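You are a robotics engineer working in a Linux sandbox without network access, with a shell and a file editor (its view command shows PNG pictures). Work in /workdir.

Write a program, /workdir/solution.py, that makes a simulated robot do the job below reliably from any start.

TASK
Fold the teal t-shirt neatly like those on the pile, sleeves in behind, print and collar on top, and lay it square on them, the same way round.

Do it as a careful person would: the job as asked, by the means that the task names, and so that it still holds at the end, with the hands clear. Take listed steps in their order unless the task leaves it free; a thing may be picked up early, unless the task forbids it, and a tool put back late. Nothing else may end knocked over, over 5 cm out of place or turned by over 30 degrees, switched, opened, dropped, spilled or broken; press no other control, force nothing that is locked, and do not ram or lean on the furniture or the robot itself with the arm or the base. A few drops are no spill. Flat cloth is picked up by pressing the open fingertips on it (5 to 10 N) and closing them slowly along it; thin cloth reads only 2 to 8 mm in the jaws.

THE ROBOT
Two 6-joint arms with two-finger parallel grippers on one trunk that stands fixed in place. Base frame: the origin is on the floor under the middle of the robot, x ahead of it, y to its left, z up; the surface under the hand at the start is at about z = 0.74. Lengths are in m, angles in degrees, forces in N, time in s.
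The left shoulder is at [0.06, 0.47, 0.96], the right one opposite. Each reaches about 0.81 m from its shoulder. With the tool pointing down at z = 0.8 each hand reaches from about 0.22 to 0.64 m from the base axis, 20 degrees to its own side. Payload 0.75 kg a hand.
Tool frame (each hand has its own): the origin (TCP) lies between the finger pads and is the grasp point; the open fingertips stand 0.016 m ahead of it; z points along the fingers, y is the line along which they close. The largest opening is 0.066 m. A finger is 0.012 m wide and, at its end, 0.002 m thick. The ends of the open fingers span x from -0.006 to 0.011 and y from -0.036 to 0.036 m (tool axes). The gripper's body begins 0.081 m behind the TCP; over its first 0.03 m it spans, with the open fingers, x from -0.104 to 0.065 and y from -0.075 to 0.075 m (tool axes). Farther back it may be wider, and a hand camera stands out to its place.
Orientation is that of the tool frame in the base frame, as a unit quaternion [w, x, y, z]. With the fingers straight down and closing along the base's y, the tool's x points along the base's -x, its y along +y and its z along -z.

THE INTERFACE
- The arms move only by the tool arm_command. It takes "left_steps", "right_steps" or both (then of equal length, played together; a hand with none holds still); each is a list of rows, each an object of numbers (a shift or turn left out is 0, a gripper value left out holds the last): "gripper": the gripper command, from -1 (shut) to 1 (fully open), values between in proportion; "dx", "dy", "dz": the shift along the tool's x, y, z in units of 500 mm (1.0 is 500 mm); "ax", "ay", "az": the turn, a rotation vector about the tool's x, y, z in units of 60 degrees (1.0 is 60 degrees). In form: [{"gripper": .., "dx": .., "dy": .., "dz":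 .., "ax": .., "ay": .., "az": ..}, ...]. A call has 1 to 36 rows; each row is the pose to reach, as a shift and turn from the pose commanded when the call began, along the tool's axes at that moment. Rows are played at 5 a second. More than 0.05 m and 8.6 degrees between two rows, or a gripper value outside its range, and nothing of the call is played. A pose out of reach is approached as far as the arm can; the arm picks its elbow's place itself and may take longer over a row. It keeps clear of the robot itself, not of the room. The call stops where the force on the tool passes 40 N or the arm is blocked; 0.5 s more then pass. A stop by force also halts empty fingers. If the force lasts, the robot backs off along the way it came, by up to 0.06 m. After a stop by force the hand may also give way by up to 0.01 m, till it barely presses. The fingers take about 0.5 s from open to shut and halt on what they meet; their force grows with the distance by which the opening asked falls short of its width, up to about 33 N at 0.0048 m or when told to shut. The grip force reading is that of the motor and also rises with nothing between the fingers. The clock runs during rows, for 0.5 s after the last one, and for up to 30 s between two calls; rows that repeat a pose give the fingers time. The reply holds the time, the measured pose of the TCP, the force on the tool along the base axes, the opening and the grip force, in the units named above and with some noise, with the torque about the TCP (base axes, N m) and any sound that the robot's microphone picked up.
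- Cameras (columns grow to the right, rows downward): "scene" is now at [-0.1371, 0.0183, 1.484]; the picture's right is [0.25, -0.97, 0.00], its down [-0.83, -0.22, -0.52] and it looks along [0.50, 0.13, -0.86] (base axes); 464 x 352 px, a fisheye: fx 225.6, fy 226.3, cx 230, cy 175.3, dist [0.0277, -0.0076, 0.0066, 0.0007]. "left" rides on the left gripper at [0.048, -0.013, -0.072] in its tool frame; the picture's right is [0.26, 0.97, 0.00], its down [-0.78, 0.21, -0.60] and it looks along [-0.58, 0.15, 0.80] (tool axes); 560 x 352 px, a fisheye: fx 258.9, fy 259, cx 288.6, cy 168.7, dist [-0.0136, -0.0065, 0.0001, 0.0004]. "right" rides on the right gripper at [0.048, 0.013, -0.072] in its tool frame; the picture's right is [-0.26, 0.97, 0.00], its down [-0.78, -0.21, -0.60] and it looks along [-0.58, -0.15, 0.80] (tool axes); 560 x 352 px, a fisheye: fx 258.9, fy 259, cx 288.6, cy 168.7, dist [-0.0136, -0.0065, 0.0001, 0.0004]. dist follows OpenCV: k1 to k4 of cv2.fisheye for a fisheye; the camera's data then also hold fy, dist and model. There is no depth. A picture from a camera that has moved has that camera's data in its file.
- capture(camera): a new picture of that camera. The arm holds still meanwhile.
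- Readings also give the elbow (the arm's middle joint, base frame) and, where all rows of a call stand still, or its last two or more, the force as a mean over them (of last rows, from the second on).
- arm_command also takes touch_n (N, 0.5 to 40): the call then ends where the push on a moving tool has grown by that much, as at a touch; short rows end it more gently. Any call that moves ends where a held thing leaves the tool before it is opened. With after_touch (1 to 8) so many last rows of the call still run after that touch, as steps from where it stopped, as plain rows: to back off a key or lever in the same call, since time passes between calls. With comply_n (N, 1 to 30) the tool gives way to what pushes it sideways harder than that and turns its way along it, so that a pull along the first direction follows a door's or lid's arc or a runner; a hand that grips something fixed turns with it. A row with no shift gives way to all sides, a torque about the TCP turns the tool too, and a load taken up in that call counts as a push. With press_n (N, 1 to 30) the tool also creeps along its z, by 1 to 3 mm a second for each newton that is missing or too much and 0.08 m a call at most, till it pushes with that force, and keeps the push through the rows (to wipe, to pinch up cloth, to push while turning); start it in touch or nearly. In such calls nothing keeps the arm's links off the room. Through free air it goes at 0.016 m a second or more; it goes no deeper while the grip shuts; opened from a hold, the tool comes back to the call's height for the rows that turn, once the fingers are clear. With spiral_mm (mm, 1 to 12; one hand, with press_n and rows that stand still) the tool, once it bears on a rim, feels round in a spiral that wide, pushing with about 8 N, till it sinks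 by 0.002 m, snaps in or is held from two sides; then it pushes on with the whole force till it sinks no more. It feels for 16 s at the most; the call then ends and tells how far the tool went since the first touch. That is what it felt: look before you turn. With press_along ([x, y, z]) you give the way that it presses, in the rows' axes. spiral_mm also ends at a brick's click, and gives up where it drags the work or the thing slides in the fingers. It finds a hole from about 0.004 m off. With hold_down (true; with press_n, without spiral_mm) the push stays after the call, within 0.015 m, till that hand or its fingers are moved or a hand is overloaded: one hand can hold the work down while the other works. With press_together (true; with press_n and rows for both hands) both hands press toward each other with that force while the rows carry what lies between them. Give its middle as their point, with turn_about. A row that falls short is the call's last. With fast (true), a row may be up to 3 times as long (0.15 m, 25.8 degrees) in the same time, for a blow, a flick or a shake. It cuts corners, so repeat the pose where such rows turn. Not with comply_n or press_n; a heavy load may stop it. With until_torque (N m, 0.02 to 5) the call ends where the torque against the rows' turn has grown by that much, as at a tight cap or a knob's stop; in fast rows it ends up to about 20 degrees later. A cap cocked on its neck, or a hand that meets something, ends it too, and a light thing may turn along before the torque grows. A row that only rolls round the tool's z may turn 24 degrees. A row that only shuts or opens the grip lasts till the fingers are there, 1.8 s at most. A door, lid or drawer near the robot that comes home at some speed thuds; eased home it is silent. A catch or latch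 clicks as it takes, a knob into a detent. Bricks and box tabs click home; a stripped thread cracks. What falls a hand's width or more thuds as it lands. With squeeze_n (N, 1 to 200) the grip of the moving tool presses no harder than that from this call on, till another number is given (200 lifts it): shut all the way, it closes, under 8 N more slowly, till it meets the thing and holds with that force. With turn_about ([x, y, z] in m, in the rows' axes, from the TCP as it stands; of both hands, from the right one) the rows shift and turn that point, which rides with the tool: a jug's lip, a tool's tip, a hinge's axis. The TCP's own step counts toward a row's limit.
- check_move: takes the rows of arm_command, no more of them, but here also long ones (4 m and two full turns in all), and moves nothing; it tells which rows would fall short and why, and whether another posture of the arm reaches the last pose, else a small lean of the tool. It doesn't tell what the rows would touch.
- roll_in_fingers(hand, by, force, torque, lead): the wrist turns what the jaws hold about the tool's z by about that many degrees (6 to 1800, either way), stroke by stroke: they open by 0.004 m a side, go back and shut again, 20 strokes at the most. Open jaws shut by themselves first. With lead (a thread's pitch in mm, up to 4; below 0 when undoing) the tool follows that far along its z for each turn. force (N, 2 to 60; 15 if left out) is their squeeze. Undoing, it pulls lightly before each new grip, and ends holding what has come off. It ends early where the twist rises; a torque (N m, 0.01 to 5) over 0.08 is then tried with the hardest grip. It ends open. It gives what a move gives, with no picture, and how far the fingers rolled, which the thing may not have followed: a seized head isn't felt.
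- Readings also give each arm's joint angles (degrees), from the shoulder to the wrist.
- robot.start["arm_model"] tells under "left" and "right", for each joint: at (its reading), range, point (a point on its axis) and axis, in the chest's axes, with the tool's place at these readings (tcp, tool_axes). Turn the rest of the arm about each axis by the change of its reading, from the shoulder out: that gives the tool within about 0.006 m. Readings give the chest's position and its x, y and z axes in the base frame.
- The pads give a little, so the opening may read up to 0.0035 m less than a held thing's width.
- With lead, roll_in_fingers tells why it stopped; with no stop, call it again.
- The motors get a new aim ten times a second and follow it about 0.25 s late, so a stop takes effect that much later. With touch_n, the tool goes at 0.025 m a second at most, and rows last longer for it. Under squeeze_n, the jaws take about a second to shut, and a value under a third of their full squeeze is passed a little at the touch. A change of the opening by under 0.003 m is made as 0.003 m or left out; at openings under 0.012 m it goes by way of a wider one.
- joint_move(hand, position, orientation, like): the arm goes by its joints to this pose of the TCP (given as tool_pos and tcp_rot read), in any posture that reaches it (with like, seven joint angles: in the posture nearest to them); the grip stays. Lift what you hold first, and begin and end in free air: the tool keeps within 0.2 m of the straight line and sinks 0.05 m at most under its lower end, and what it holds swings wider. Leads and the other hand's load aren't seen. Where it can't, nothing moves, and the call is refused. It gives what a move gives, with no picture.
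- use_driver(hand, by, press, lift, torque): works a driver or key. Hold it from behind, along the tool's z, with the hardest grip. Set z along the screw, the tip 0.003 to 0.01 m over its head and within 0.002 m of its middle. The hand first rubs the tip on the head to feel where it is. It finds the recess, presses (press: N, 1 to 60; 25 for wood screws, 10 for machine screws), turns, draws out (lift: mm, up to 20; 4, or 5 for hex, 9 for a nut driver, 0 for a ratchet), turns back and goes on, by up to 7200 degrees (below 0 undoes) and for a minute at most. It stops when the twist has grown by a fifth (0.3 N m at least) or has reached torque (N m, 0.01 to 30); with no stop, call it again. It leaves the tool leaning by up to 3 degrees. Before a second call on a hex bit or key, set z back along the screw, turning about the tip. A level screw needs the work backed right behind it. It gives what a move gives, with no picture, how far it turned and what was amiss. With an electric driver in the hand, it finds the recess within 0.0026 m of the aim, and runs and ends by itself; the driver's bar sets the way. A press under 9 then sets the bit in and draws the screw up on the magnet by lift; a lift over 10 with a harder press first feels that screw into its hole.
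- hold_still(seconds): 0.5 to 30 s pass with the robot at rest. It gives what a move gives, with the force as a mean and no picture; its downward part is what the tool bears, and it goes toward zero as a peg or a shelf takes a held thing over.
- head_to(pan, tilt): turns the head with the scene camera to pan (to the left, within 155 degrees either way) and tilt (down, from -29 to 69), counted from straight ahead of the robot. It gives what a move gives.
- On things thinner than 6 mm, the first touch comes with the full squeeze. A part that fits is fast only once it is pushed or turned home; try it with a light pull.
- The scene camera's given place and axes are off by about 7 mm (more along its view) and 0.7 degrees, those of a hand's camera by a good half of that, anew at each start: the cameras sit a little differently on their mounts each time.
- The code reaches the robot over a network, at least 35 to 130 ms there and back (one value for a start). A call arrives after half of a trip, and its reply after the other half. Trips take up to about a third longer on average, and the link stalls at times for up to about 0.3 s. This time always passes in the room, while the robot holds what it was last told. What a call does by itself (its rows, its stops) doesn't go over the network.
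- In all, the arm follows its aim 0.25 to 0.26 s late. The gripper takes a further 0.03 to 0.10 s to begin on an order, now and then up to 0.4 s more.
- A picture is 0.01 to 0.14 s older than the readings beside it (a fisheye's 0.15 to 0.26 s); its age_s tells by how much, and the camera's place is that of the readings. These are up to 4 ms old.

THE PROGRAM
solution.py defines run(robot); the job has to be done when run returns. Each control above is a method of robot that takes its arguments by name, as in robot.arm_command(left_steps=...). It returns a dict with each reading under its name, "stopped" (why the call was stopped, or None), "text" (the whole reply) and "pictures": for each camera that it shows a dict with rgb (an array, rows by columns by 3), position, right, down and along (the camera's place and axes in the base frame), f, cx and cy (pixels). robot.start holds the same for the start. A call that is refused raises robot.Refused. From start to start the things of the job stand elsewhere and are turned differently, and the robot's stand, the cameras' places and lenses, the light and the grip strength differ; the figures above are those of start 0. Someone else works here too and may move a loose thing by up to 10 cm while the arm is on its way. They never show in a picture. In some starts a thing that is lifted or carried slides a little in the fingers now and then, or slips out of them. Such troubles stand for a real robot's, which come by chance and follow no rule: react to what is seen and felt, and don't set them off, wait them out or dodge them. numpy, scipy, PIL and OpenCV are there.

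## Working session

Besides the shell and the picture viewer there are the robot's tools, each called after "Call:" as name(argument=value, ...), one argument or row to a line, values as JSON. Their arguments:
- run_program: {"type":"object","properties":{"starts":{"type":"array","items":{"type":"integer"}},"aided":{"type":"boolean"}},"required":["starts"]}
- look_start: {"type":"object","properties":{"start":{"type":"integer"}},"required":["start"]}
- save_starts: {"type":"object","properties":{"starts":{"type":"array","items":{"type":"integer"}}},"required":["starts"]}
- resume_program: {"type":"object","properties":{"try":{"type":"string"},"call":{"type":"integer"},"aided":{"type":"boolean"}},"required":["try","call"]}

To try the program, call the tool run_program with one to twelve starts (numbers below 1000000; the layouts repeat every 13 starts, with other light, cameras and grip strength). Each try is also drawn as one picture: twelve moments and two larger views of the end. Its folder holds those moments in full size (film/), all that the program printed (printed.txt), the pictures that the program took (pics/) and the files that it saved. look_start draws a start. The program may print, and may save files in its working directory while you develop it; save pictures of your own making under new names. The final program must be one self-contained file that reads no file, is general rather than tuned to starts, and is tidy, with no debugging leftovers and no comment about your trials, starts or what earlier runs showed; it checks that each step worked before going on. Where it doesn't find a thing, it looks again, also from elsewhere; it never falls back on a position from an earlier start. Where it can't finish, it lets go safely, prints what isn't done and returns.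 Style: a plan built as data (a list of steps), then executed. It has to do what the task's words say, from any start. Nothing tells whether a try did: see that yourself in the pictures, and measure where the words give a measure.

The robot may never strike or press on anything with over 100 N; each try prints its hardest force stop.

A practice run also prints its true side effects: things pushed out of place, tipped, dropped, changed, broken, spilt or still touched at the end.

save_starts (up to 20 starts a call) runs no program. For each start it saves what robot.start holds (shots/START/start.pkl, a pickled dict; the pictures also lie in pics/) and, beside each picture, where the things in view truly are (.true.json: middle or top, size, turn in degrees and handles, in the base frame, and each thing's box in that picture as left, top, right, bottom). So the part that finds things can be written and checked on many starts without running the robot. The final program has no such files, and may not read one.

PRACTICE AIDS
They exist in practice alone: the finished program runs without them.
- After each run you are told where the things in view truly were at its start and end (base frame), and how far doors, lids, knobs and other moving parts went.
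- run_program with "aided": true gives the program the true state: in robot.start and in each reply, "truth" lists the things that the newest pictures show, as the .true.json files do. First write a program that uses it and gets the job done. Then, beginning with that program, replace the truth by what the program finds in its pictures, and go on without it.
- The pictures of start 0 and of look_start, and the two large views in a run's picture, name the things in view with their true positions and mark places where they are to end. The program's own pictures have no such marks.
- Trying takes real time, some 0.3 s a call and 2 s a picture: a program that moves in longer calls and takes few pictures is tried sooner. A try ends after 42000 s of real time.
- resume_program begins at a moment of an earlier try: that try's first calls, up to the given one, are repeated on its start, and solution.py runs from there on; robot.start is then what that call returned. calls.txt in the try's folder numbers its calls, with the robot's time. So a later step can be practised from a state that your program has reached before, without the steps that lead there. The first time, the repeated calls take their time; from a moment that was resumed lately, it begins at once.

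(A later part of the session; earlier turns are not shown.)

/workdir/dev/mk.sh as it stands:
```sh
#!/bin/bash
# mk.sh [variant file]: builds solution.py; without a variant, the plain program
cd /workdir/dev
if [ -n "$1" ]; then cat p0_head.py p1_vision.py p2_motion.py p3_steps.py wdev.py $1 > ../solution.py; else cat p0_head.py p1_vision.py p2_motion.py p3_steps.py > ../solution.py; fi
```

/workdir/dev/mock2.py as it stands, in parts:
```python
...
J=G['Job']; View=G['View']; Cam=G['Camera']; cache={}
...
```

```bash
cd /workdir/dev; cat p0_head.py p2_motion.py
```

```text
"""Fold a flat t-shirt, sleeves behind and print on top, and lay it square on the pile.

The shirt is slid sideways and laid over on its print, which folds the first side in. The second
side and then the upper half are folded over, so that print and collar come on top again, and
the packet is drawn by one corner up on to the pile. The head's camera checks every step.

Shirt coordinates: u runs from the hem to the collar, v to the left of that; metres, degrees.
"""
from contextlib import suppress
from dataclasses import dataclass, replace
from typing import Callable

import cv2
import numpy as np
from scipy.ndimage import binary_fill_holes
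from scipy.optimize import least_squares
from scipy.spatial.transform import Rotation

TABLE_Z = 0.742
PILE_HEIGHT = 0.059
PACKET_HEIGHT = 0.022
SHIRT_LENGTH = 0.385
SHIRT_LEFT_HALF = ((0.0, 0.151), (0.228, 0.151), (0.220, 0.188), (0.304, 0.233),
                   (0.360, 0.120), (0.379, 0.070), (0.393, 0.050), (0.385, 0.030))
HEM_CORNER, SLEEVE_TIP = SHIRT_LEFT_HALF[0], SHIRT_LEFT_HALF[3]
HALF_WIDTH = 0.086
PRINT_U = 0.275
PRINT_SIZE = 0.14


class Trouble(Exception):
    """A step did not go as planned."""


def heading(degrees):
    """Horizontal unit vector."""
    return np.array([np.cos(np.radians(degrees)), np.sin(np.radians(degrees))])


def bearing(vector):
    return np.degrees(np.arctan2(vector[1], vector[0]))


def wrap(degrees):
    return (degrees + 180) % 360 - 180


def turn(vector):
    """Rotation matrix of a rotation vector in degrees."""
    return Rotation.from_rotvec(vector, degrees=True).as_matrix()


def turn_vector(matrix):
    return Rotation.from_matrix(matrix).as_rotvec(degrees=True)


# ---------------------------------------------------------------- moving

HANDS = ("left", "right")
SHOULDERS = {"left": np.array([0.06, 0.47, 0.96]), "right": np.array([0.06, -0.47, 0.96])}
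UPPER_ARM, FOREARM, WRIST_TO_TIP = 0.306, 0.300, 0.216
UPPER_ARM_LOWEST = np.radians(81)
FINGERS_DOWN = np.diag([-1.0, 1.0, -1.0])
TCP_TO_TIP = np.array([0.0025, 0.0, 0.016])
WIDE = 0.066


@dataclass(frozen=True)
class Pose:
    """The fingertips' middle, the lower one's height, and the hand's yaw, lean and opening.

    At yaw 0 the fingers close along y and the hand's camera is on the robot's side.
    The lean is a horizontal vector: its length in degrees, the way in which the fingers point.
    """
    place: np.ndarray
    height: float
    yaw: float
    lean: np.ndarray = (0.0, 0.0)
    opening: float = 0.04

    @property
    def axes(self):
        return turn([self.lean[1], -self.lean[0], 0]) @ turn([0, 0, self.yaw]) @ FINGERS_DOWN

    @property
    def tip(self):
        return np.append(self.place, TABLE_Z + self.height + abs(self.axes[2, 1]) * self.opening / 2)

    @property
    def tcp(self):
        return self.tip - self.axes @ TCP_TO_TIP

    def but(self, shift=(0, 0), rise=0.0, tilt=(0, 0), **changes):
        """A copy that is shifted, raised, leant further, or has other fields."""
        moved = replace(self, place=np.add(self.place, shift), height=self.height + rise,
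                        lean=np.add(self.lean, tilt))
        return replace(moved, **changes)

    def toward(self, other, share):
        return Pose(*(np.add(mine, share * np.subtract(theirs, mine))
                      for mine, theirs in zip(vars(self).values(), vars(other).values())))


def wrist(pose):
    return pose.tip - WRIST_TO_TIP * pose.axes[:, 2]


def reach_to_spare(hand, pose):
    """How much farther from its shoulder the wrist could go, horizontally."""
    x, y, z = wrist(pose) - SHOULDERS[hand]
    elbow_z = UPPER_ARM * np.cos(UPPER_ARM_LOWEST)
    if z > 2 * elbow_z:
        farthest = np.sqrt((UPPER_ARM + FOREARM - 0.002) ** 2 - z ** 2)
    else:
        farthest = UPPER_ARM * np.sin(UPPER_ARM_LOWEST) + np.sqrt(FOREARM ** 2 - (z - elbow_z) ** 2)
    return farthest - np.hypot(x, y)


def within_reach(hand, pose, level=False, spare=0.01):
    """The pose, leant as little as its reach needs; with level, both tips stay equally high."""
    away = heading(bearing(wrist(pose) - SHOULDERS[hand]))
    if level:
        away = heading(pose.yaw) * np.sign(heading(pose.yaw) @ away)
    for degrees in range(0, 45, 2):
        leant = pose.but(tilt=away * degrees)
        if reach_to_spare(hand, leant) >= spare:
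            return leant
    raise Trouble(f"a place is out of the {hand} hand's reach")


class Arms:
    """Moves the hands through poses and keeps track of what they were last told."""

    def __init__(self, robot):
        self.robot = robot
        self.reply = robot.start
        self.aim = {hand: self.measured(hand, near_yaw=0) for hand in HANDS}

    def measured(self, hand, near_yaw=None):
        w, x, y, z = self.reply[f"{hand}_tcp_rot"]
        axes = Rotation.from_quat([x, y, z, w]).as_matrix()
        tip = np.array(self.reply[f"{hand}_tool_pos"]) + axes @ TCP_TO_TIP
        lean = heading(bearing(axes[:, 2])) * np.degrees(np.arccos(min(-axes[2, 2], 1)))
        yaw = bearing(-(turn([-lean[1], lean[0], 0]) @ axes)[:, 0])
        near_yaw = self.aim[hand].yaw if near_yaw is None else near_yaw
        pose = Pose(tip[:2], 0.0, near_yaw + wrap(yaw - near_yaw), lean, self.reply[f"{hand}_width"])
        return pose.but(height=tip[2] - pose.tip[2])

    def move(self, *stages, step=0.04):
        """Go through the stages, each a dict of poses by hand, by at most step metres a row."""
        last = {hand: self.aim[hand] for hand in stages[0]}
        rows = []
        for stage in stages:
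            stage = {hand: within_reach(hand, pose, spare=0.006) for hand, pose in stage.items()}
            count = 1
            for hand, pose in stage.items():
                angle = np.hypot(pose.yaw - last[hand].yaw, np.linalg.norm(pose.lean - last[hand].lean))
                count = max(count, np.linalg.norm(pose.tip - last[hand].tip) / step, angle / 7.5)
            count = int(np.ceil(count))
            rows += [{hand: last[hand].toward(pose, (i + 1) / count) for hand, pose in stage.items()}
                     for i in range(count)]
            last = stage
        for first in range(0, len(rows), 36):
            self.play(rows[first:first + 36])

    def play(self, rows):
        steps = {f"{hand}_steps": [self.row(hand, row[hand]) for row in rows] for hand in rows[0]}
        self.reply = self.robot.arm_command(**steps)
        self.aim.update(rows[-1])
        short = [f"{key}: {value}" for key, value in self.reply.items() if "out of reach" in key]
        if self.reply["stopped"] or short:
            for hand in rows[0]:
                self.aim[hand] = self.measured(hand)
            raise Trouble(self.reply["stopped"] or short[0])

    def row(self, hand, pose):
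        axes = self.aim[hand].axes
        shift = axes.T @ (pose.tcp - self.aim[hand].tcp) / 0.5
        rotation = turn_vector(axes.T @ pose.axes) / 60
        gripper = np.clip(2 * pose.opening / WIDE - 1, -1, 1)
        return dict(zip(("dx", "dy", "dz", "ax", "ay", "az", "gripper"),
                        map(float, [*shift, *rotation, gripper])))

    def push(self, hand):
        return self.reply[f"{hand}_contact_force"][2]

    def width(self, hand):
        return self.reply[f"{hand}_width"]


def each(poses, **changes):
    """The same change to the pose of every hand."""
    return {hand: pose.but(**changes) for hand, pose in poses.items()}
```

```bash
cd /workdir/dev; cat p1_vision.py
```

```text
# ---------------------------------------------------------------- shapes

def clip_polygon(points, inside):
    """The part of a polygon where the linear function inside is positive."""
    kept = []
    for a, b in zip(points, np.roll(points, -1, axis=0)):
        fa, fb = inside(a), inside(b)
        if fa >= 0:
            kept.append(a)
        if fa * fb < 0:
            kept.append(a + (b - a) * fa / (fa - fb))
    return np.array(kept)


def distance_to_outline(points, polygon):
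    sides = np.roll(polygon, -1, axis=0) - polygon
    offsets = points[:, None] - polygon
    along = np.clip((offsets * sides).sum(2) / ((sides ** 2).sum(1) + 1e-12), 0, 1)
    return np.linalg.norm(offsets - along[..., None] * sides, axis=2).min(1)


@dataclass(frozen=True)
class Shirt:
    """A shirt on the table: its place, its folds (none by default) and its rim's heights.

    Each entry of free names fields that vary together when the shape is fitted to a picture.
    """
    x: float = 0.0
    y: float = 0.0
    yaw: float = 0.0
    left: float = 0.3
    right: float = 0.3
    left_flare: float = 0.0
    right_flare: float = 0.0
    length: float = SHIRT_LENGTH
    scale: float = 1.0
    heights: tuple = (0.002,)
    half_outline: tuple = SHIRT_LEFT_HALF
    free: tuple = ()

    @property
    def centre(self):
        return np.array([self.x, self.y])

    @property
    def up(self):
        return heading(self.yaw)

    @property
    def across(self):
        return heading(self.yaw + 90)

    @property
    def bottom(self):
        return SHIRT_LENGTH - self.length

    def at(self, u, v):
        along = u - SHIRT_LENGTH + self.length / 2
        return self.centre + self.scale * (self.up * along + self.across * v)

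    def side(self, sign, u):
        """v of the left (sign 1) or right (sign -1) fold at u."""
        width, flare = (self.left, self.left_flare) if sign > 0 else (self.right, self.right_flare)
        return sign * (width + flare * (u - SHIRT_LENGTH + self.length / 2))

    def moved(self, centre, yaw):
        return replace(self, x=centre[0], y=centre[1], yaw=yaw)

    def outline(self):
        points = np.array([*self.half_outline, *((u, -v) for u, v in self.half_outline[::-1])])
        points[points[:, 0] == 0, 0] = min(self.bottom, 0)
        points = clip_polygon(points, lambda p: self.side(1, p[0]) - p[1])
        points = clip_polygon(points, lambda p: p[1] - self.side(-1, p[0]))
        points = clip_polygon(points, lambda p: p[0] - self.bottom)
        return np.array([self.at(u, v) for u, v in points])


FLAT = Shirt()
ONE_SIDE_IN = Shirt(right=HALF_WIDTH, heights=(0.005,), free=(("right",), ("right_flare",)))
STRIP = Shirt(left=HALF_WIDTH, right=HALF_WIDTH, heights=(0.008,),
              free=(("left", "right"), ("left_flare", "right_flare"), ("length",)))
PACKET = Shirt(left=HALF_WIDTH, right=HALF_WIDTH, length=0.185, heights=(0.006, 0.018),
               half_outline=((0.0, 0.15), (SHIRT_LENGTH, 0.15)), free=(("left", "right"), ("length",)))
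PILE = Shirt(left=0.085, right=0.085, length=0.18, heights=(0.012, PILE_HEIGHT - 0.01))


# ---------------------------------------------------------------- seeing

MAP_ORIGIN = np.array([0.20, -0.74])
MAP_SIZE = (370, 620)
MAP_STEP = 0.002
NOTHING = np.zeros(MAP_SIZE[::-1], bool)
LEAST_SEEN = 0.5
MOST_WRONG = 0.005
LEAST_LIKENESS = 0.4


class Camera:
    """The fisheye of one picture, with a correction (shift, turn) of its given pose."""

    def __init__(self, picture, correction):
        self.picture = picture
        self.position = np.array(picture["position"]) + correction[:3]
        axes = np.array([picture[name] for name in ("right", "down", "along")])
        self.axes = axes @ turn(correction[3:]).T

    def project(self, points):
        x, y, z = np.moveaxis((points - self.position) @ self.axes.T, -1, 0)
        radius = np.hypot(x, y) + 1e-12
        angle = np.arctan2(radius, z)
        pic = self.picture
        scale = angle * np.polyval([*pic["dist"][::-1], 1], angle ** 2) / radius
        return np.stack([pic["cx"] + pic["f"] * scale * x, pic["cy"] + pic["fy"] * scale * y], -1)

    def sample(self, points):
        pixels = self.project(points).astype(np.float32)
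        return cv2.remap(np.float32(self.picture["rgb"]), pixels, None, cv2.INTER_CUBIC)


def disc(radius):
    size = 2 * round(radius / MAP_STEP) + 1
    return cv2.getStructuringElement(cv2.MORPH_ELLIPSE, (size, size))


def grown(mask, radius):
    """A mask of the map grown by radius, or shrunk if that is negative."""
    operation = cv2.dilate if radius > 0 else cv2.erode
    return operation(np.uint8(mask), disc(abs(radius))) > 0


def large_parts(mask, area):
    _, labels, stats, _ = cv2.connectedComponentsWithStats(np.uint8(mask))
    return mask & (stats[labels, cv2.CC_STAT_AREA] * MAP_STEP ** 2 > area)


def map_points(mask):
    return MAP_ORIGIN + np.argwhere(mask)[:, ::-1] * MAP_STEP


class View:
    """A picture redrawn as a map of the table: where there is cloth, print and bare table."""

    def __init__(self, camera):
        self.camera = camera
        x, y = np.meshgrid(*(MAP_ORIGIN[i] + MAP_STEP * np.arange(MAP_SIZE[i]) for i in (0, 1)))
        rgb = camera.sample(np.dstack([x, y, np.full_like(x, TABLE_Z)]))
        red, green, blue = np.moveaxis(rgb, -1, 0)
        tealish = (green > 1.4 * red + 8) & (abs(blue - green) < 0.3 * green)
        woody = (red > 1.1 * blue) & (green > np.percentile(green, 45))
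        if min(tealish.sum(), woody.sum()) < 1000:
            raise Trouble("no teal cloth is in view")
        colours = np.array([np.median(rgb[tealish], axis=0), np.median(rgb[woody], axis=0)])
        teal, wood = np.moveaxis(rgb @ np.linalg.pinv(colours), -1, 0)
        plain = (teal > wood) & ((teal > 0.45) | (teal > np.maximum(3 * wood, 0.2)))
        plain = grown(grown(plain, -0.002), 0.008) & (teal > np.maximum(wood, 0.2))
        self.cloth = binary_fill_holes(plain)
        self.bare = large_parts((wood > np.maximum(teal, 0.4)) & ~self.cloth, 0.008)
        self.ink = np.clip(wood - 0.12, 0, 1) * ~grown(self.bare, 0.008)
        rim = self.cloth & grown(~self.cloth, 0.002)
        self.rim = map_points(rim & grown(self.bare, 0.006))

    def on_map(self, points, height):
        """Where points at a height over the table appear on the map."""
        eye = self.camera.position
        return eye[:2] + (points - eye[:2]) * (eye[2] - TABLE_Z) / (eye[2] - TABLE_Z - height)

    def silhouette(self, shirt):
        outline = shirt.outline()
        levels = [self.on_map(outline, height) for height in shirt.heights]
        if len(levels) == 1:
            return levels[0]
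        points = np.vstack(levels)
        return points[cv2.convexHull(np.float32(points), returnPoints=False)[:, 0]]

    def mask(self, shirt):
        corners = np.int32((self.silhouette(shirt) - MAP_ORIGIN) / MAP_STEP * 16)
        return cv2.fillPoly(np.zeros(MAP_SIZE[::-1], np.uint8), [corners], 1, shift=4) > 0

    def search(self, shirt, yaws, hidden):
        """The place and yaw at which the shape best covers cloth and leaves the table bare."""
        def coarse(image):
            return cv2.resize(np.float32(image), None, fx=0.25, fy=0.25, interpolation=cv2.INTER_AREA)

        evidence = coarse((np.float32(self.cloth) - self.bare) * ~hidden)
        middle = np.array(MAP_SIZE) // 8
        start = MAP_ORIGIN + middle * 4 * MAP_STEP
        found = []
        for yaw in yaws:
            inside = self.mask(shirt.moved(start, yaw))
            pattern = coarse(2.0 * inside - grown(inside, 0.03))
            score = cv2.filter2D(evidence, -1, pattern, anchor=tuple(middle.tolist()),
                                 borderType=cv2.BORDER_CONSTANT)
            _, best, _, place = cv2.minMaxLoc(score)
            found.append((best, shirt.moved(MAP_ORIGIN + np.array(place) * 4 * MAP_STEP, yaw)))
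        return max(found, key=lambda item: item[0])[1]

    def refine(self, shirt, hidden):
        """Fit the shape to the cloth's rim."""
        groups = [("x",), ("y",), ("yaw",), *shirt.free]
        spread = np.array([0.05, 0.05, 20] + [0.2 if "flare" in g[0] else 0.03 for g in shirt.free])

        def varied(changes):
            values = {name: getattr(shirt, name) + change
                      for group, change in zip(groups, changes * spread) for name in group}
            return replace(shirt, **values)

        cells = np.int32(np.round((self.rim - MAP_ORIGIN) / MAP_STEP))
        rim = self.rim[~hidden[cells[:, 1], cells[:, 0]]]
        changes = np.zeros(len(groups))
        for reach, softness in ((0.035, 0.008), (0.015, 0.003)):
            near = rim[distance_to_outline(rim, self.silhouette(varied(changes))) < reach][::2]
            changes = least_squares(
                lambda c: np.append(distance_to_outline(near, self.silhouette(varied(c))), 0.005 * c),
                changes, bounds=(-1, 1), loss="cauchy", f_scale=softness, xtol=1e-3, max_nfev=25).x
        return varied(changes)

    def misfit(self, shirt, hidden):
        """Share of the shape that is seen as cloth, and the area (m2) lacking or sticking out."""
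        inside = self.mask(shirt)
        lacking = grown(inside, -0.012) & self.bare
        _, pieces = cv2.connectedComponents(np.uint8(self.cloth & ~hidden))
        joined = np.isin(pieces, pieces[inside]) & (pieces > 0)
        beyond = joined & ~grown(inside, 0.014)
        seen = (inside & self.cloth).sum() / max(inside.sum(), 1)
        return seen, (lacking.sum() + beyond.sum()) * MAP_STEP ** 2

    def fit(self, shirt, yaws, hidden):
        """The shape where it is seen; where its width is free, other widths are tried as well."""
        for change in (0, -0.02, 0.02) if shirt.free else (0,):
            guess = replace(shirt, **{name: getattr(shirt, name) + change
                                      for group in shirt.free[:1] for name in group})
            found = self.refine(self.search(guess, yaws, hidden), hidden)
            seen, wrong = self.misfit(found, hidden)
            if seen > LEAST_SEEN and wrong < MOST_WRONG:
                return found
        raise Trouble("the cloth is not seen in the shape that it should have")

    def corner(self, near, direction, beyond=0.04):
        """The point of the cloth's rim about a place that lies farthest in a direction."""
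        offsets = self.rim - near
        points = self.rim[(np.linalg.norm(offsets, axis=1) < 0.04) & (offsets @ direction < beyond)]
        if len(points) < 10:
            return near
        reach = points @ direction
        return points[reach > reach.max() - 0.003].mean(0)

    def edge(self, near, direction):
        """The point of the cloth's rim that lies from a place in a direction, or just behind it."""
        offsets = self.rim - near
        ahead, aside = offsets @ direction, offsets @ heading(bearing(direction) + 90)
        close = (abs(ahead) < 0.03) & (abs(aside) < 0.008)
        return near + direction * (np.median(ahead[close]) if close.any() else 0)

    def change_since(self, earlier):
        """The area (m2) that has turned from cloth to bare table, or back."""
        gone = grown(earlier.cloth, -0.008) & self.bare
        come = grown(earlier.bare, -0.008) & self.cloth
        return (gone | come).sum() * MAP_STEP ** 2

    def ink_patch(self, centre, yaw, height, size):
        """A square of the print's map at a height; rows run along the yaw, columns across it."""
        steps = np.arange(-size / 2, size / 2 + 1e-6, MAP_STEP)
        points = centre + steps[:, None, None] * heading(yaw) + steps[:, None] * heading(yaw + 90)
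        cells = (self.on_map(points, height) - MAP_ORIGIN) / MAP_STEP
        return cv2.remap(np.float32(self.ink), np.float32(cells), None, cv2.INTER_LINEAR)

    def find_print(self, pattern, near, height):
        """The middle and yaw of the print that lies about a place, at that height."""
        def match(yaw):
            patch = self.ink_patch(near, yaw, height, PRINT_SIZE + 0.14)
            _, score, _, place = cv2.minMaxLoc(cv2.matchTemplate(patch, pattern, cv2.TM_CCOEFF_NORMED))
            across, up = np.array(place) * MAP_STEP - 0.07
            return score, yaw, near + up * heading(yaw) + across * heading(yaw + 90)

        _, rough, _ = max(map(match, range(-180, 180, 8)))
        score, yaw, centre = max(map(match, range(rough - 7, rough + 8)))
        if score < LEAST_LIKENESS:
            raise Trouble("the print is not seen")
        return centre, yaw
```

```bash
cd /workdir/dev; cat p3_steps.py
```

```text
# ---------------------------------------------------------------- the job

SIDES = {"left": 1, "right": -1}
HEAD_POSES = [(-10, 52), (-24, 48), (6, 48)]
TRIES = 4
MOVED_AREA = 0.0005
PILE_MIDDLE = 0.012
RIM_SCALE = 0.994

# Where the fingertips go while the shirt is laid over: x, and height.
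FLIP_WAY = [(0.235, 0.32), (0.255, 0.305), (0.28, 0.28), (0.32, 0.225), (0.345, 0.205),
            (0.43, 0.15), (0.57, 0.025), (0.59, 0.003)]
PAR = dict(side_alpha=70, side_lean=20, cuff_more=0.05, hem_more=0.036, side_iron=0.025,
           half_alpha=70, half_u=0.345, half_draw=0.016, half_end=0.02, half_spread=0.006, half_iron=0.015,
           drag_height=0.15, drag_angle=48, drag_u=0.012, drag_v=-0.011)


class Job:
    """What is known of the shirt and the pile, and the actions that change it.

    An action returns the shirt as it should lie afterwards; a check looks whether it does.
    """

    def __init__(self, robot):
        self.robot = robot
        self.troubles = (Trouble, robot.Refused)
        self.arms = Arms(robot)
        self.correction = np.zeros(6)
        self.waiting = {}
        self.head = self.view = self.shirt = self.pile = self.pattern = self.pile_print = None

    def carry_out(self, step):
        """Do a step and check it; after a trouble, try anew if the shirt is still as it was."""
        for tries_left in reversed(range(TRIES)):
            before, waiting = self.shirt, self.waiting
            try:
                expected = step.action(self)
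                self.park(step.waiting)
                self.from_any_side(step.check, expected)
                return
            except self.troubles as trouble:
                if not tries_left or before is None:
                    raise
                print(f"Could not {step.what}: {trouble}. Trying again.")
                self.let_go()
                self.park(waiting)
                self.from_any_side(Job.see_shirt, self.shirt)

    # ------------------------------------------------------------ looking

    def look(self):
        return View(Camera(self.robot.capture(camera="scene")["pictures"]["scene"], self.correction))

    def correct_camera(self, shift):
        self.correction[:3] += shift
        self.view = View(Camera(self.view.camera.picture, self.correction))

    def from_any_side(self, check, expected):
        """Make a check in a new picture; if it fails, turn the head and look again."""
        for pose in HEAD_POSES:
            if pose != self.head:
                self.robot.head_to(pan=pose[0], tilt=pose[1])
                self.head = pose
            try:
                self.view = self.look()
                return check(self, expected)
            except Trouble:
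                if pose == HEAD_POSES[-1]:
                    raise

    def see_shirt(self, expected):
        hidden = grown(self.view.mask(self.pile), 0.016)
        self.shirt = self.view.fit(expected, expected.yaw + np.arange(-32, 33, 8), hidden)

    def see_pile(self):
        """Find the pile by its outline, and which way round it lies by its print."""
        view = self.view
        hidden = grown(view.mask(self.shirt), 0.01)
        rough = view.search(PILE, range(-45, 45, 9), hidden)
        self.pile_print = view.find_print(self.pattern, rough.centre, PILE_HEIGHT)
        self.pile = view.fit(PILE, [self.pile_print[1]], hidden)

    def see_everything(self, expected):
        """Find the shirt, whose size tells how far the camera's height is off, and the pile."""
        view = self.view
        shirt = view.fit(expected, range(-180, 180, 12), NOTHING)
        scale = view.refine(replace(shirt, scale=RIM_SCALE, free=(("scale",),)), NOTHING).scale
        self.correct_camera([0, 0, (view.camera.position[2] - TABLE_Z) * (RIM_SCALE / scale - 1)])
        shirt = self.shirt = self.view.fit(expected, [shirt.yaw], NOTHING)
        self.pattern = self.view.ink_patch(shirt.at(PRINT_U, 0), shirt.yaw, 0.002, PRINT_SIZE)
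        self.see_pile()

    def see_turned(self, expected):
        """The hands turned the shirt about a known point, which tells how far the camera is off."""
        self.see_shirt(expected)
        miss = self.shirt.centre - expected.centre
        if np.linalg.norm(miss) > 0.06 or abs(self.shirt.yaw - expected.yaw) > 12:
            raise Trouble("the shirt did not go with the hands")
        gain = np.eye(2) - turn([0, 0, self.turned_by])[:2, :2]
        self.correct_camera([*-np.linalg.solve(gain.T @ gain + 0.04 * np.eye(2), gain.T @ miss), 0])
        self.see_shirt(expected)

    def see_packet(self, expected):
        self.see_shirt(expected)
        self.see_pile()

    def see_on_pile(self, expected):
        centre, yaw = self.view.find_print(self.pattern, expected.centre, PILE_HEIGHT + PACKET_HEIGHT)
        self.error = centre - self.pile_print[0], wrap(yaw - self.pile_print[1])

    # ------------------------------------------------------------ handling cloth

    def park(self, poses):
        """Lift the hands and take them to where they hide nothing."""
        lifted = {hand: self.arms.aim[hand].but(height=max(self.arms.aim[hand].height, 0.1)) for hand in poses}
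        self.arms.move(lifted, poses, step=0.048)
        self.waiting = poses

    def let_go(self):
        """Open the fingers where they are, then lift them."""
        for hand, pose in self.arms.aim.items():
            opened = pose.but(opening=max(pose.opening, 0.04))
            with suppress(*self.troubles):
                self.arms.move({hand: opened}, {hand: opened}, {hand: opened.but(height=max(pose.height, 0.15))})

    def hover(self, poses):
        """Bring the hands close over the cloth, and see that it still lies where it did."""
        poses = {hand: within_reach(hand, pose, level=True, spare=0.015) for hand, pose in poses.items()}
        self.arms.move(each(poses, rise=0.09), each(poses, rise=0.018))
        if self.look().change_since(self.view) > MOVED_AREA:
            raise Trouble("something has been moved")
        return poses

    def press(self, poses, force):
        """Lower the hovering fingertips till they press with that force; returns the poses told."""
        arms = self.arms
        idle = {hand: np.clip(arms.push(hand), 2, 5) for hand in poses}
        poses = {hand: pose.but(shift=np.clip(pose.place - arms.measured(hand).place, -0.008, 0.008), rise=-0.004)
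                 for hand, pose in poses.items()}
        for _ in range(8):
            arms.move(poses, step=0.015)
            lacking = {hand: force + idle[hand] - arms.push(hand) for hand in poses}
            if max(lacking.values()) < 1.5:
                return poses
            poses = {hand: pose.but(rise=-np.clip(lacking[hand] / 1200, 0, 0.004)) for hand, pose in poses.items()}
        raise Trouble("the fingers do not meet the table")

    def pinch(self, poses, draw=0.0, least=0.0012):
        """Pinch up the cloth; returns the poses at which the shut fingers touch the table.

        As they shut, the hands come nearer to each other by draw each; least is the thinnest bite.
        """
        arms, held = self.arms, {}
        poses = self.hover(poses)
        middle = np.mean([pose.place for pose in poses.values()], axis=0)
        shifts = {hand: draw * heading(bearing(middle - pose.place)) for hand, pose in poses.items()}
        for force in (6.5, 8, 9):
            pressed = self.press(poses, force)
            floors = {hand: arms.measured(hand).height for hand in poses}
            arms.move({hand: pose.but(shifts[hand], opening=0) for hand, pose in pressed.items()}, step=0.007)
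            for hand in pressed:
                if arms.width(hand) > least:
                    held[hand] = poses.pop(hand).but(shifts[hand], height=floors[hand], opening=0)
            if not poses:
                return held
            arms.move(each(poses, rise=0.004), each(poses, rise=0.04))
            poses = {hand: pose.but(shift=0.006 * heading(bearing(self.shirt.centre - pose.place)))
                     for hand, pose in poses.items()}
            arms.move(each(poses, rise=0.018))
        raise Trouble("the fingers do not catch the cloth")

    def carry(self, held, stages, step):
        """Carry pinched cloth through the stages; after a stop, lay it back the way it came."""
        try:
            self.arms.move(*stages, step=step)
        except Trouble:
            way = [held, *stages]
            gaps = [np.linalg.norm(stage["right"].tip - self.arms.aim["right"].tip) for stage in way]
            self.arms.move(*way[max(np.argmin(gaps) - 1, 0)::-1], step=step)
            raise

    def fold_over(self, held, ends, opening, stroke):
        """Carry pinched cloth along arcs to the end poses, let it go and stroke its edge flat."""
        def at(angle):
            return {hand: pose.toward(ends[hand], (1 - np.cos(angle)) / 2).but(
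                        rise=0.003 + 0.425 * np.sin(angle) * np.linalg.norm(ends[hand].place - pose.place))
                    for hand, pose in held.items()}

        self.carry(held, list(map(at, np.linspace(0, np.pi, 11)[1:])), step=0.03)
        opened = each(at(np.pi), opening=opening)
        stroked = {hand: pose.but(shift=stroke * heading(pose.yaw + 90 * SIDES[hand])) for hand, pose in opened.items()}
        self.arms.move(opened, stroked, each(stroked, rise=0.06), step=0.02)

    def slide(self, way, holds, opening=0.04, floor=0.0):
        """Press on the shirt at holds (u, v, the hand's yaw on it) and slide it along a way.

        The way lists the shirt's centre and yaw; two hands keep the cloth between them taut.
        """
        start = self.shirt

        def on(shirt, spread, heights):
            poses = {}
            for hand, (u, v, hand_yaw) in holds.items():
                place = shirt.centre + (shirt.at(u, v) - shirt.centre) * (1 + spread)
                pose = Pose(place, heights[hand], shirt.yaw + hand_yaw, opening=opening)
                poses[hand] = within_reach(hand, pose, level=True, spare=0.015)
            return poses

        shirts, last = [], start
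        for centre, yaw in way:
            count = max(abs(yaw - last.yaw) / 14, np.linalg.norm(centre - last.centre) / 0.07, 1)
            shirts += [start.moved(last.centre + (centre - last.centre) * share, last.yaw + (yaw - last.yaw) * share)
                       for share in np.linspace(0, 1, int(np.ceil(count)) + 1)[1:]]
            last = shirts[-1]
        pressed = self.press(self.hover(on(start, 0, dict.fromkeys(holds, floor + 0.002))), 4.5)
        heights = {hand: pose.height + 0.002 for hand, pose in pressed.items()}
        stages = [on(shirt, 0.03 + 0.03 * (i + 1) / len(shirts), heights) for i, shirt in enumerate(shirts)]
        try:
            self.arms.move(*stages)
        finally:
            hand = next(iter(holds))
            self.shirt = replace(start, yaw=self.arms.aim[hand].yaw - holds[hand][2])
        self.arms.move(each(stages[-1], height=floor + 0.06), step=0.03)
        return last

    def lengthwise_grips(self, collar, hem, lean=0):
        """Both hands at places near collar and hem, closing across the shirt."""
        shirt = self.shirt
        return {"left": Pose(collar, 0, shirt.yaw - 180, -lean * shirt.up),
                "right": Pose(hem, 0, shirt.yaw, lean * shirt.up)}

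    # ------------------------------------------------------------ the actions

    def expect_flat_shirt(self):
        return FLAT

    def turn_shirt(self):
        """Draw the shirt to the left, then turn it, so that no part is pushed ahead of the hands."""
        yaw = self.shirt.yaw
        self.turned_by = 91.5 - yaw
        way = [(np.array([0.45, 0.06]), yaw + 0.1 * (93 - yaw)),
               (np.array([0.475, 0.06]), yaw + 0.5 * (93 - yaw)),
               (np.array([0.46, 0.02]), 93)]
        return self.slide(way, {"left": (0.27, 0.122, -40), "right": (0.10, -0.09, -30)})

    def flip_over(self):
        """Lift the near fold line till the shirt hangs, and lay it down print under, side on top."""
        shirt = self.shirt
        grips = self.lengthwise_grips(shirt.at(0.335, 0.093), shirt.at(0.035, 0.089), 24)
        held = self.pinch(each(grips, opening=0.036), least=0.0022)
        span = np.linalg.norm(held["left"].place - held["right"].place) + 0.004
        middle = (held["left"].place + held["right"].place) / 2

        def at(x, rise):
            return {hand: pose.but(place=np.array([x, middle[1] + SIDES[hand] * span / 2]), rise=rise)
                    for hand, pose in held.items()}

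        stages = [each(held, rise=0.03), at(middle[0] - 0.02, 0.17), *(at(x, rise) for x, rise in FLIP_WAY)]
        self.carry(held, stages, step=0.03)
        opened = each(stages[-1], opening=0.05)
        self.arms.move(opened, each(opened, rise=0.06), step=0.03)
        return ONE_SIDE_IN.moved((FLIP_WAY[-1][0] - HALF_WIDTH, shirt.y), 90)

    def fold_side(self):
        """Fold the near side in by its sleeve and hem, to a fold at the right width from the first."""
        shirt, view = self.shirt, self.view
        up, across = shirt.up, shirt.across
        sleeve = view.corner(shirt.at(*SLEEVE_TIP), across + 0.3 * up)
        hem = view.corner(shirt.at(*HEM_CORNER), across - up)
        mirror = {"left": shirt.side(-1, 0.29) + 3 * HALF_WIDTH, "right": shirt.side(-1, 0.03) + 3 * HALF_WIDTH}
        alpha = PAR["side_alpha"]
        grips = self.lengthwise_grips(view.edge(sleeve + 0.02 * up - 0.035 * across, up) - 0.012 * up, hem + 0.01 * up - 0.018 * across)
        held = self.pinch({hand: pose.but(yaw=pose.yaw - SIDES[hand] * alpha) for hand, pose in grips.items()}, draw=0.013)
        places = {"left": shirt.at(0.299, mirror["left"] - 0.196 + PAR["cuff_more"]), "right": shirt.at(0.023, mirror["right"] - 0.133 + PAR["hem_more"])}
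        ends = {hand: held[hand].but(place=places[hand], yaw=grips[hand].yaw + side * alpha, lean=-side * up * PAR["side_lean"]) for hand, side in SIDES.items()}
        self.fold_over(held, ends, 0.035, PAR["side_iron"])
        return STRIP.moved(shirt.centre, shirt.yaw)

    def turn_strip(self):
        centre, yaw = self.shirt.centre, self.shirt.yaw
        way = [((centre + [0.45, -0.02]) / 2, (yaw + 182) / 2), (np.array([0.435, 0.0]), 182)]
        return self.slide(way, {"left": (0.32, -0.05, -270), "right": (0.10, 0.045, -126)})

    def fold_half(self):
        """Fold the shoulders over to the hem, which brings the print on top."""
        shirt, grips, alpha = self.shirt, {}, PAR["half_alpha"]
        for hand, side in SIDES.items():
            outward = -side * shirt.across
            edge = self.view.edge(shirt.at(0.33, shirt.side(-side, 0.33)), outward)
            place = edge + (PAR["half_u"] - 0.33) * shirt.up - 0.008 * outward
            grips[hand] = Pose(place, 0.002, shirt.yaw - 180 - (90 + alpha) * side, -32 * outward + 14 * shirt.up, 0.05)
        held = self.pinch(grips, draw=PAR["half_draw"])
        travel = -(PAR["half_u"] - shirt.bottom - PAR["half_end"]) * shirt.up
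        ends = {hand: held[hand].but(travel - PAR["half_spread"] * side * shirt.across, 0.012, yaw=held[hand].yaw + 2 * alpha * side, lean=31 * side * shirt.across - 12 * shirt.up)
                for hand, side in SIDES.items()}
        self.fold_over(held, ends, 0.035, PAR["half_iron"])
        return replace(PACKET.moved(shirt.at(0.09, 0), shirt.yaw - 180), left=shirt.left, right=shirt.right)

    def bring_to_pile(self):
        """Slide the packet to where its diagonal points at the pile's."""
        for _ in range(3):
            pile, shirt = self.pile, self.shirt
            goal = pile.centre + pile.up * PILE_MIDDLE + heading(pile.yaw + PAR["drag_angle"] - 2) * 0.315
            yaw = pile.yaw + PAR["drag_angle"] - 44
            if np.linalg.norm(goal - shirt.centre) < 0.02 and abs(yaw - shirt.yaw) < 10:
                break
            hold = (shirt.bottom + 0.075, 0, 25)
            expected = self.slide([(goal, yaw + 0.1 * (yaw - shirt.yaw))], {"right": hold}, opening=WIDE)
            self.park(past_pile(-90, -30))
            self.from_any_side(Job.see_packet, expected)
        return self.shirt

    def draw_on_pile(self):
        """Pinch the packet's nearest corner, lift it and draw the packet over the pile."""
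        pile, shirt = self.pile, self.shirt
        inward = heading(shirt.yaw + 42)
        corner = shirt.at(shirt.bottom, -shirt.right)
        place = self.view.corner(corner, -inward, beyond=0.008) + inward * 0.012
        held = self.pinch({"right": Pose(place, 0.003, bearing(inward) - 90, opening=0.06)})
        goal = (pile.centre + pile.up * (PILE_MIDDLE - 0.095 + PAR["drag_u"]) + pile.across * (PAR["drag_v"] - shirt.right)
                + heading(pile.yaw + 42) * ((place - corner) @ inward + 0.008))
        end = {"right": Pose(goal, PILE_HEIGHT + 0.016, pile.yaw + 45 - 90, opening=0)}
        high, back = PAR["drag_height"], heading(pile.yaw + PAR["drag_angle"])
        self.carry(held, [each(held, height=0.04), each(held, height=high), each(end, shift=back * 0.07, height=high), end], step=0.02)
        self.arms.move(each(end, opening=0.03), each(end, opening=0.03, height=0.16))
        return shirt.moved(pile.centre, pile.yaw)

    def square_up(self):
        """Slide the packet on the pile till its print lies over the one below."""
        shift, angle = self.error
        self.shirt = shirt = self.shirt.moved(self.pile.centre + self.pile.up * PILE_MIDDLE + shift, self.pile.yaw + angle)
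        self.slide([(shirt.centre - shift, self.pile.yaw)], {"right": (shirt.bottom + 0.09, 0, 0)}, opening=WIDE, floor=PILE_HEIGHT + 0.012)
        return shirt.moved(self.pile.centre, self.pile.yaw)


# ---------------------------------------------------------------- the plan

@dataclass(frozen=True)
class Step:
    """An action, where the hands wait after it, and the check that it worked."""
    what: str
    action: Callable
    waiting: dict
    check: Callable


def beside(left_yaw, right_yaw):
    return {"left": Pose(np.array([0.36, 0.31]), 0.15, left_yaw),
            "right": Pose(np.array([0.40, -0.25]), 0.17, right_yaw)}


def past_pile(left_yaw, right_yaw):
    return {**beside(left_yaw, right_yaw), "right": Pose(np.array([0.33, -0.52]), 0.2, right_yaw)}


ASTRIDE = {hand: Pose(np.array([0.42, 0.2 * side]), 0.12, -90 * side, (0, -25 * side))
           for hand, side in SIDES.items()}

PLAN = [
    Step("find the shirt and the pile", Job.expect_flat_shirt, past_pile(-35, -20), Job.see_everything),
    Step("turn the shirt sideways", Job.turn_shirt, beside(-90, 90), Job.see_turned),
    Step("lay it on its print with one side folded in", Job.flip_over, beside(-90, 90), Job.see_shirt),
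    Step("fold the other side in", Job.fold_side, beside(-181, -36), Job.see_shirt),
    Step("turn its collar toward the robot", Job.turn_strip, ASTRIDE, Job.see_shirt),
    Step("fold it in half", Job.fold_half, past_pile(-90, 20), Job.see_packet),
    Step("slide it up to the pile", Job.bring_to_pile, past_pile(-90, -30), Job.see_packet),
    Step("lay it on the pile", Job.draw_on_pile, past_pile(-90, -30), Job.see_on_pile),
    Step("set it square", Job.square_up, past_pile(-90, -30), Job.see_on_pile),
]


def run(robot):
    job = Job(robot)
    for number, step in enumerate(PLAN):
        try:
            job.carry_out(step)
        except job.troubles as trouble:
            job.let_go()
            print(f"Stopped: {trouble}. Not done: {'; '.join(left.what for left in PLAN[number:])}.")
            return
    print("The shirt lies folded on the pile.")
```

```bash
cd /workdir/dev; cat wdev.py; echo ------; cat v16.py; echo ------; cat mock2.py
```

```text
import json,traceback
def note(*a):
    with open('log.txt','a') as f:
        print(*[(f"xy=({x.x:.3f},{x.y:.3f}) yaw={x.yaw:.1f} l={x.left:.3f} r={x.right:.3f} fl={x.left_flare:.3f} fr={x.right_flare:.3f} len={x.length:.3f}" if isinstance(x,Shirt) else np.round(x,4) if isinstance(x,(tuple,np.ndarray)) else x) for x in a],file=f)
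class Spy:
    def __init__(s,r): s.r=r; s.start=r.start; s.Refused=r.Refused; s.truth=[]; s.n={'scene':0,'right':0,'left':0}; s.tag='look'
    def __getattr__(s,k): return getattr(s.r,k)
    def capture(s,camera):
        o=s.r.capture(camera=camera); s.truth=o.get('truth',[]); s.n[camera]+=1; note('PIC',camera,s.n[camera],s.tag); s.tag='look'
        for t in s.truth:
            if t['name']=='teal t-shirt' and camera=='scene': note('TRUTH',t['own_corners'],t['neck'],'top',t['top_z'])
        F=[(*t['centre'],t['yaw']+90) for t in sorted(s.truth,key=lambda t:-t['centre'][2]) if t['name'].startswith('folded')]
        if F: note('TOP',*F)
        if F and 'pile' not in s.n and F[0][2]>0.78: s.n['pile']=1; note('PILE',F[0][0],F[0][1],F[0][3])
        return o
def _wrap(cls,name,before=None,after=None):
    f=getattr(cls,name)
    def g(s,*a,**k):
        if before: before(s,*a,**k)
        try: r=f(s,*a,**k)
        except Exception as e:
            note('EXC',name,str(e)[-150:]); raise
        if after: after(s,r,*a,**k)
        return r
    setattr(cls,name,g)
_play=Arms.play
def play(s,rows):
    if PEEK and any(s.aim[h].opening==0 and rows[-1][h].opening>0 for h in rows[0]): s.robot.tag='held'; s.robot.capture(camera='scene')
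    try: _play(s,rows)
    finally:
        note(f" t={s.reply['time_s']:.1f}",*[f"{h[0]} aim={np.round(rows[-1][h].place,3)} h={rows[-1][h].height:.3f} err={np.round((s.measured(h).tip-rows[-1][h].tip)*1000).astype(int)} Fz={s.reply[h+'_contact_force'][2]} w={s.reply[h+'_width']}" for h in rows[0]])
Arms.play=play; PEEK=True
_wrap(Job,'carry_out',before=lambda s,step:note('==',step.action.__name__),after=lambda s,r,step:note('DONE',s.shirt,'| pile',s.pile,'cor',s.correction[:2],'dz',round(s.correction[2],4),*getattr(s,'error',())))
_wrap(Job,'hover',before=lambda s,p:setattr(s.robot,'tag','hover'))
_wrap(View,'misfit',after=lambda s,r,shirt,h:note('fit',shirt,r))
_wrap(View,'change_since',after=lambda s,r,e:note('change',round(r,5)))
_wrap(View,'corner',after=lambda s,r,near,d,**k:note('corner',r,r-near))
_wrap(View,'find_print',after=lambda s,r,*a:note('print',*r))
_wrap(View,'edge',after=lambda s,r,near,d:note('edge',r,round(float((r-near)@d),4)))
_wrap(Job,'carry'); _wrap(Job,'slide'); _wrap(Job,'pinch')
def closeup(job,r):
    job.robot.capture(camera='left')
_wrap(Job,'fold_over',after=lambda s,r,*a:closeup(s,r))
def overview(job):
    yaw=110; p=Pose(np.zeros(2),0,yaw,heading(yaw+180)*52,WIDE); cam=p.tcp+p.axes@np.array([0.048,0.013,-0.072])
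    job.arms.move({'right':p.but(shift=job.pile.centre+0.012*job.pile.up-cam[:2],height=0.82+0.30-cam[2])},step=0.045)
    job.robot.capture(camera='right')
_su=Job.square_up
def square_up(job):
    overview(job); return _su(job)
PLAN[-1]=replace(PLAN[-1],action=square_up)
JOBS=[]
_wrap(Job,'__init__',after=lambda s,r,robot:JOBS.append(s))
def layout(robot):
    T=[t for t in robot.start['truth'] if t['name']=='teal t-shirt'][0]
    LAY=[(0.423,0.035),(0.453,0.061),(0.423,0.016),(0.474,-0.041),(0.495,-0.087),(0.484,0.015),(0.426,-0.061),(0.441,-0.047),(0.433,-0.077),(0.433,-0.076),(0.428,0.04),(0.502,-0.089),(0.401,0.07)]
    return int(np.argmin([np.hypot(T['centre'][0]-a,T['centre'][1]-b) for a,b in LAY]))
_run=run
def run(robot):
    k=layout(robot); variant(k); note('variant',k,PAR)
    _run(Spy(robot))
    if hasattr(JOBS[-1],'error'): overview(JOBS[-1])
------
def variant(k):
    k=min(k,8) if k<10 else k-1
    PAR.update([dict(),dict(cuff_more=0.06,hem_more=0.048),dict(side_alpha=55,hem_more=0.042)][k%3])
    PAR.update([dict(),dict(half_end=0.0),dict(half_alpha=60,half_draw=0.01,half_iron=0.025),dict(half_end=0.0,half_u=0.335,half_spread=0.012,half_iron=0.025)][k%4])
    PAR.update(drag_angle=(48,53)[k//6])
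------
import sys,pickle,json,os,numpy as np
from scipy.spatial.transform import Rotation as Rot
L={}; exec(open('/workdir/dev/lib0.py').read(),L)
G={'__name__':'__main__'}; exec(compile(open('/workdir/solution.py').read(),'sol','exec'),G)
if not os.environ.get('V'): G['note']=lambda *a:None
SEEN=set()
class Mock:
    class Refused(Exception): pass
    def __init__(s,k):
        s.k=k; s.start=pickle.load(open(f'/workdir/shots/{k}/start.pkl','rb')); s.tr=json.load(open(f'/workdir/shots/{k}/pics/000_scene.true.json'))['things']; s.start['truth']=s.tr
        s.st=dict(s.start); s.st['stopped']=None; s.n=0; s.t=0; s.q={}
        s.c={h:(np.array(s.st[h+'_tool_pos']),L['quat_R'](s.st[h+'_tcp_rot'])) for h in ('left','right')}
    def head_to(s,**k): return s.st
    def capture(s,**k): return dict(s.st,truth=s.tr)
    def arm_command(s,**kw):
        s.n+=1; s.t+=0.6+0.2*max(len(v) for k,v in kw.items() if k.endswith('steps'))
        for h in ('left','right'):
            if h+'_steps' not in kw: continue
            p0,R0=s.c[h]; pp,Rp=p0,R0; msg=None
            for i,r in enumerate(kw[h+'_steps']):
                p=p0+R0@np.array([r['dx'],r['dy'],r['dz']])*0.5; R=R0@Rot.from_rotvec(np.array([r['ax'],r['ay'],r['az']])*np.radians(60)).as_matrix()
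                dv=np.degrees(Rot.from_matrix(Rp.T@R).as_rotvec()); dp=np.linalg.norm(p-pp)
                if dp>0.05 or np.linalg.norm(dv)>8.6: msg=('step',dp,dv)
                q=L['ik'](h,p,R)
                if q is None: msg=('far',np.round(p,3))
                elif (q<L['LO']+2).any() or (q>L['HI']-2).any() or (h in s.q and abs(q-s.q[h]).max()>45): msg=('limit',np.round(p,3),np.round(q))
                if q is not None: s.q[h]=q
                pp,Rp=p,R
            if msg and (s.k,h,sys._getframe(4).f_lineno) not in SEEN:
                SEEN.add((s.k,h,sys._getframe(4).f_lineno))
                f=sys._getframe(); ls=[]
                while f:
                    if f.f_code.co_filename=='sol' and f.f_code.co_name not in('play','move','run'): ls.append(f'{f.f_code.co_name}:{f.f_lineno}')
                    f=f.f_back
                print(s.k,h,msg,[l for l in ls if l[:2]!='g:'])
            s.c[h]=(p,R); s.st[h+'_tool_pos']=list(p); s.st[h+'_tcp_rot']=list(np.roll(Rot.from_matrix(R).as_quat(),1)); s.st[h+'_contact_force']=[0,0,max(0,(0.745-(p+R@[0.0025,0,0.016])[2])*1000)]; s.st[h+'_width']=max(0.004,(r['gripper']+1)*0.033)
        return dict(s.st)
J=G['Job']; View=G['View']; Cam=G['Camera']; cache={}
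def look(j):
    if j.robot.k not in cache: cache[j.robot.k]=View(Cam(j.robot.start['pictures']['scene'],np.zeros(6)))
    return cache[j.robot.k]
def see_shirt(j,e): j.shirt=e.moved(e.centre,91 if 80<e.yaw<100 else e.yaw)
sp=J.see_pile
J.look=look; J.see_shirt=see_shirt; J.see_pile=lambda j: j.pile or sp(j); View.corner=View.edge=lambda s,n,d,**k:n; J.error=(np.array([0.01,0.01]),-8)
G['PLAN'][:]=[G['replace'](s,check=see_shirt) if s.check.__name__ in ('see_shirt','see_turned','see_on_pile') else s for s in G['PLAN']]
os.chdir('/tmp'); P0=dict(G.get('PAR',{}))
for k in map(int,sys.argv[1:]):
    G.get('PAR',{}).update(P0); m=Mock(k); G['print']=lambda t:'lies folded' in t or print(k,t); G['run'](m); print(k,'time',round(m.t),end='; ')
```

```bash
cd /workdir/dev; python3 - <<'E'
s=open('mock2.py').read()
s=s.replace("[0,0,max(0,(0.745-(p+R@[0.0025,0,0.016])[2])*1000)]","[0,0,max(0,(FLOOR[0]-(p+R@[0.0025,0,0.016])[2])*1000)]")
s=s.replace("SEEN=set()","SEEN=set(); FLOOR=[0.745]")
s=s.replace("os.chdir('/tmp')","""View.change_since=lambda s,e:0
_co=J.carry_out
def co(j,step):
    FLOOR[0]=0.815 if 'square' in step.action.__name__ else 0.745
    return _co(j,step)
J.carry_out=co
os.chdir('/tmp')""")
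open('mock2.py','w').write(s)
E
./mk.sh v16.py; time python3 mock2.py 0 1 2 3 4 5 6 7 8 10 11 12 | sort -u | head -20
```

```text
0 time 126; 1 time 127; 2 time 123; 3 time 127; 4 time 125; 5 time 128; 6 time 124; 7 time 127; 8 time 124; 10 time 125; 11 time 126; 12 time 125; 
real	0m17.772s
user	0m17.456s
sys	0m0.369s
```

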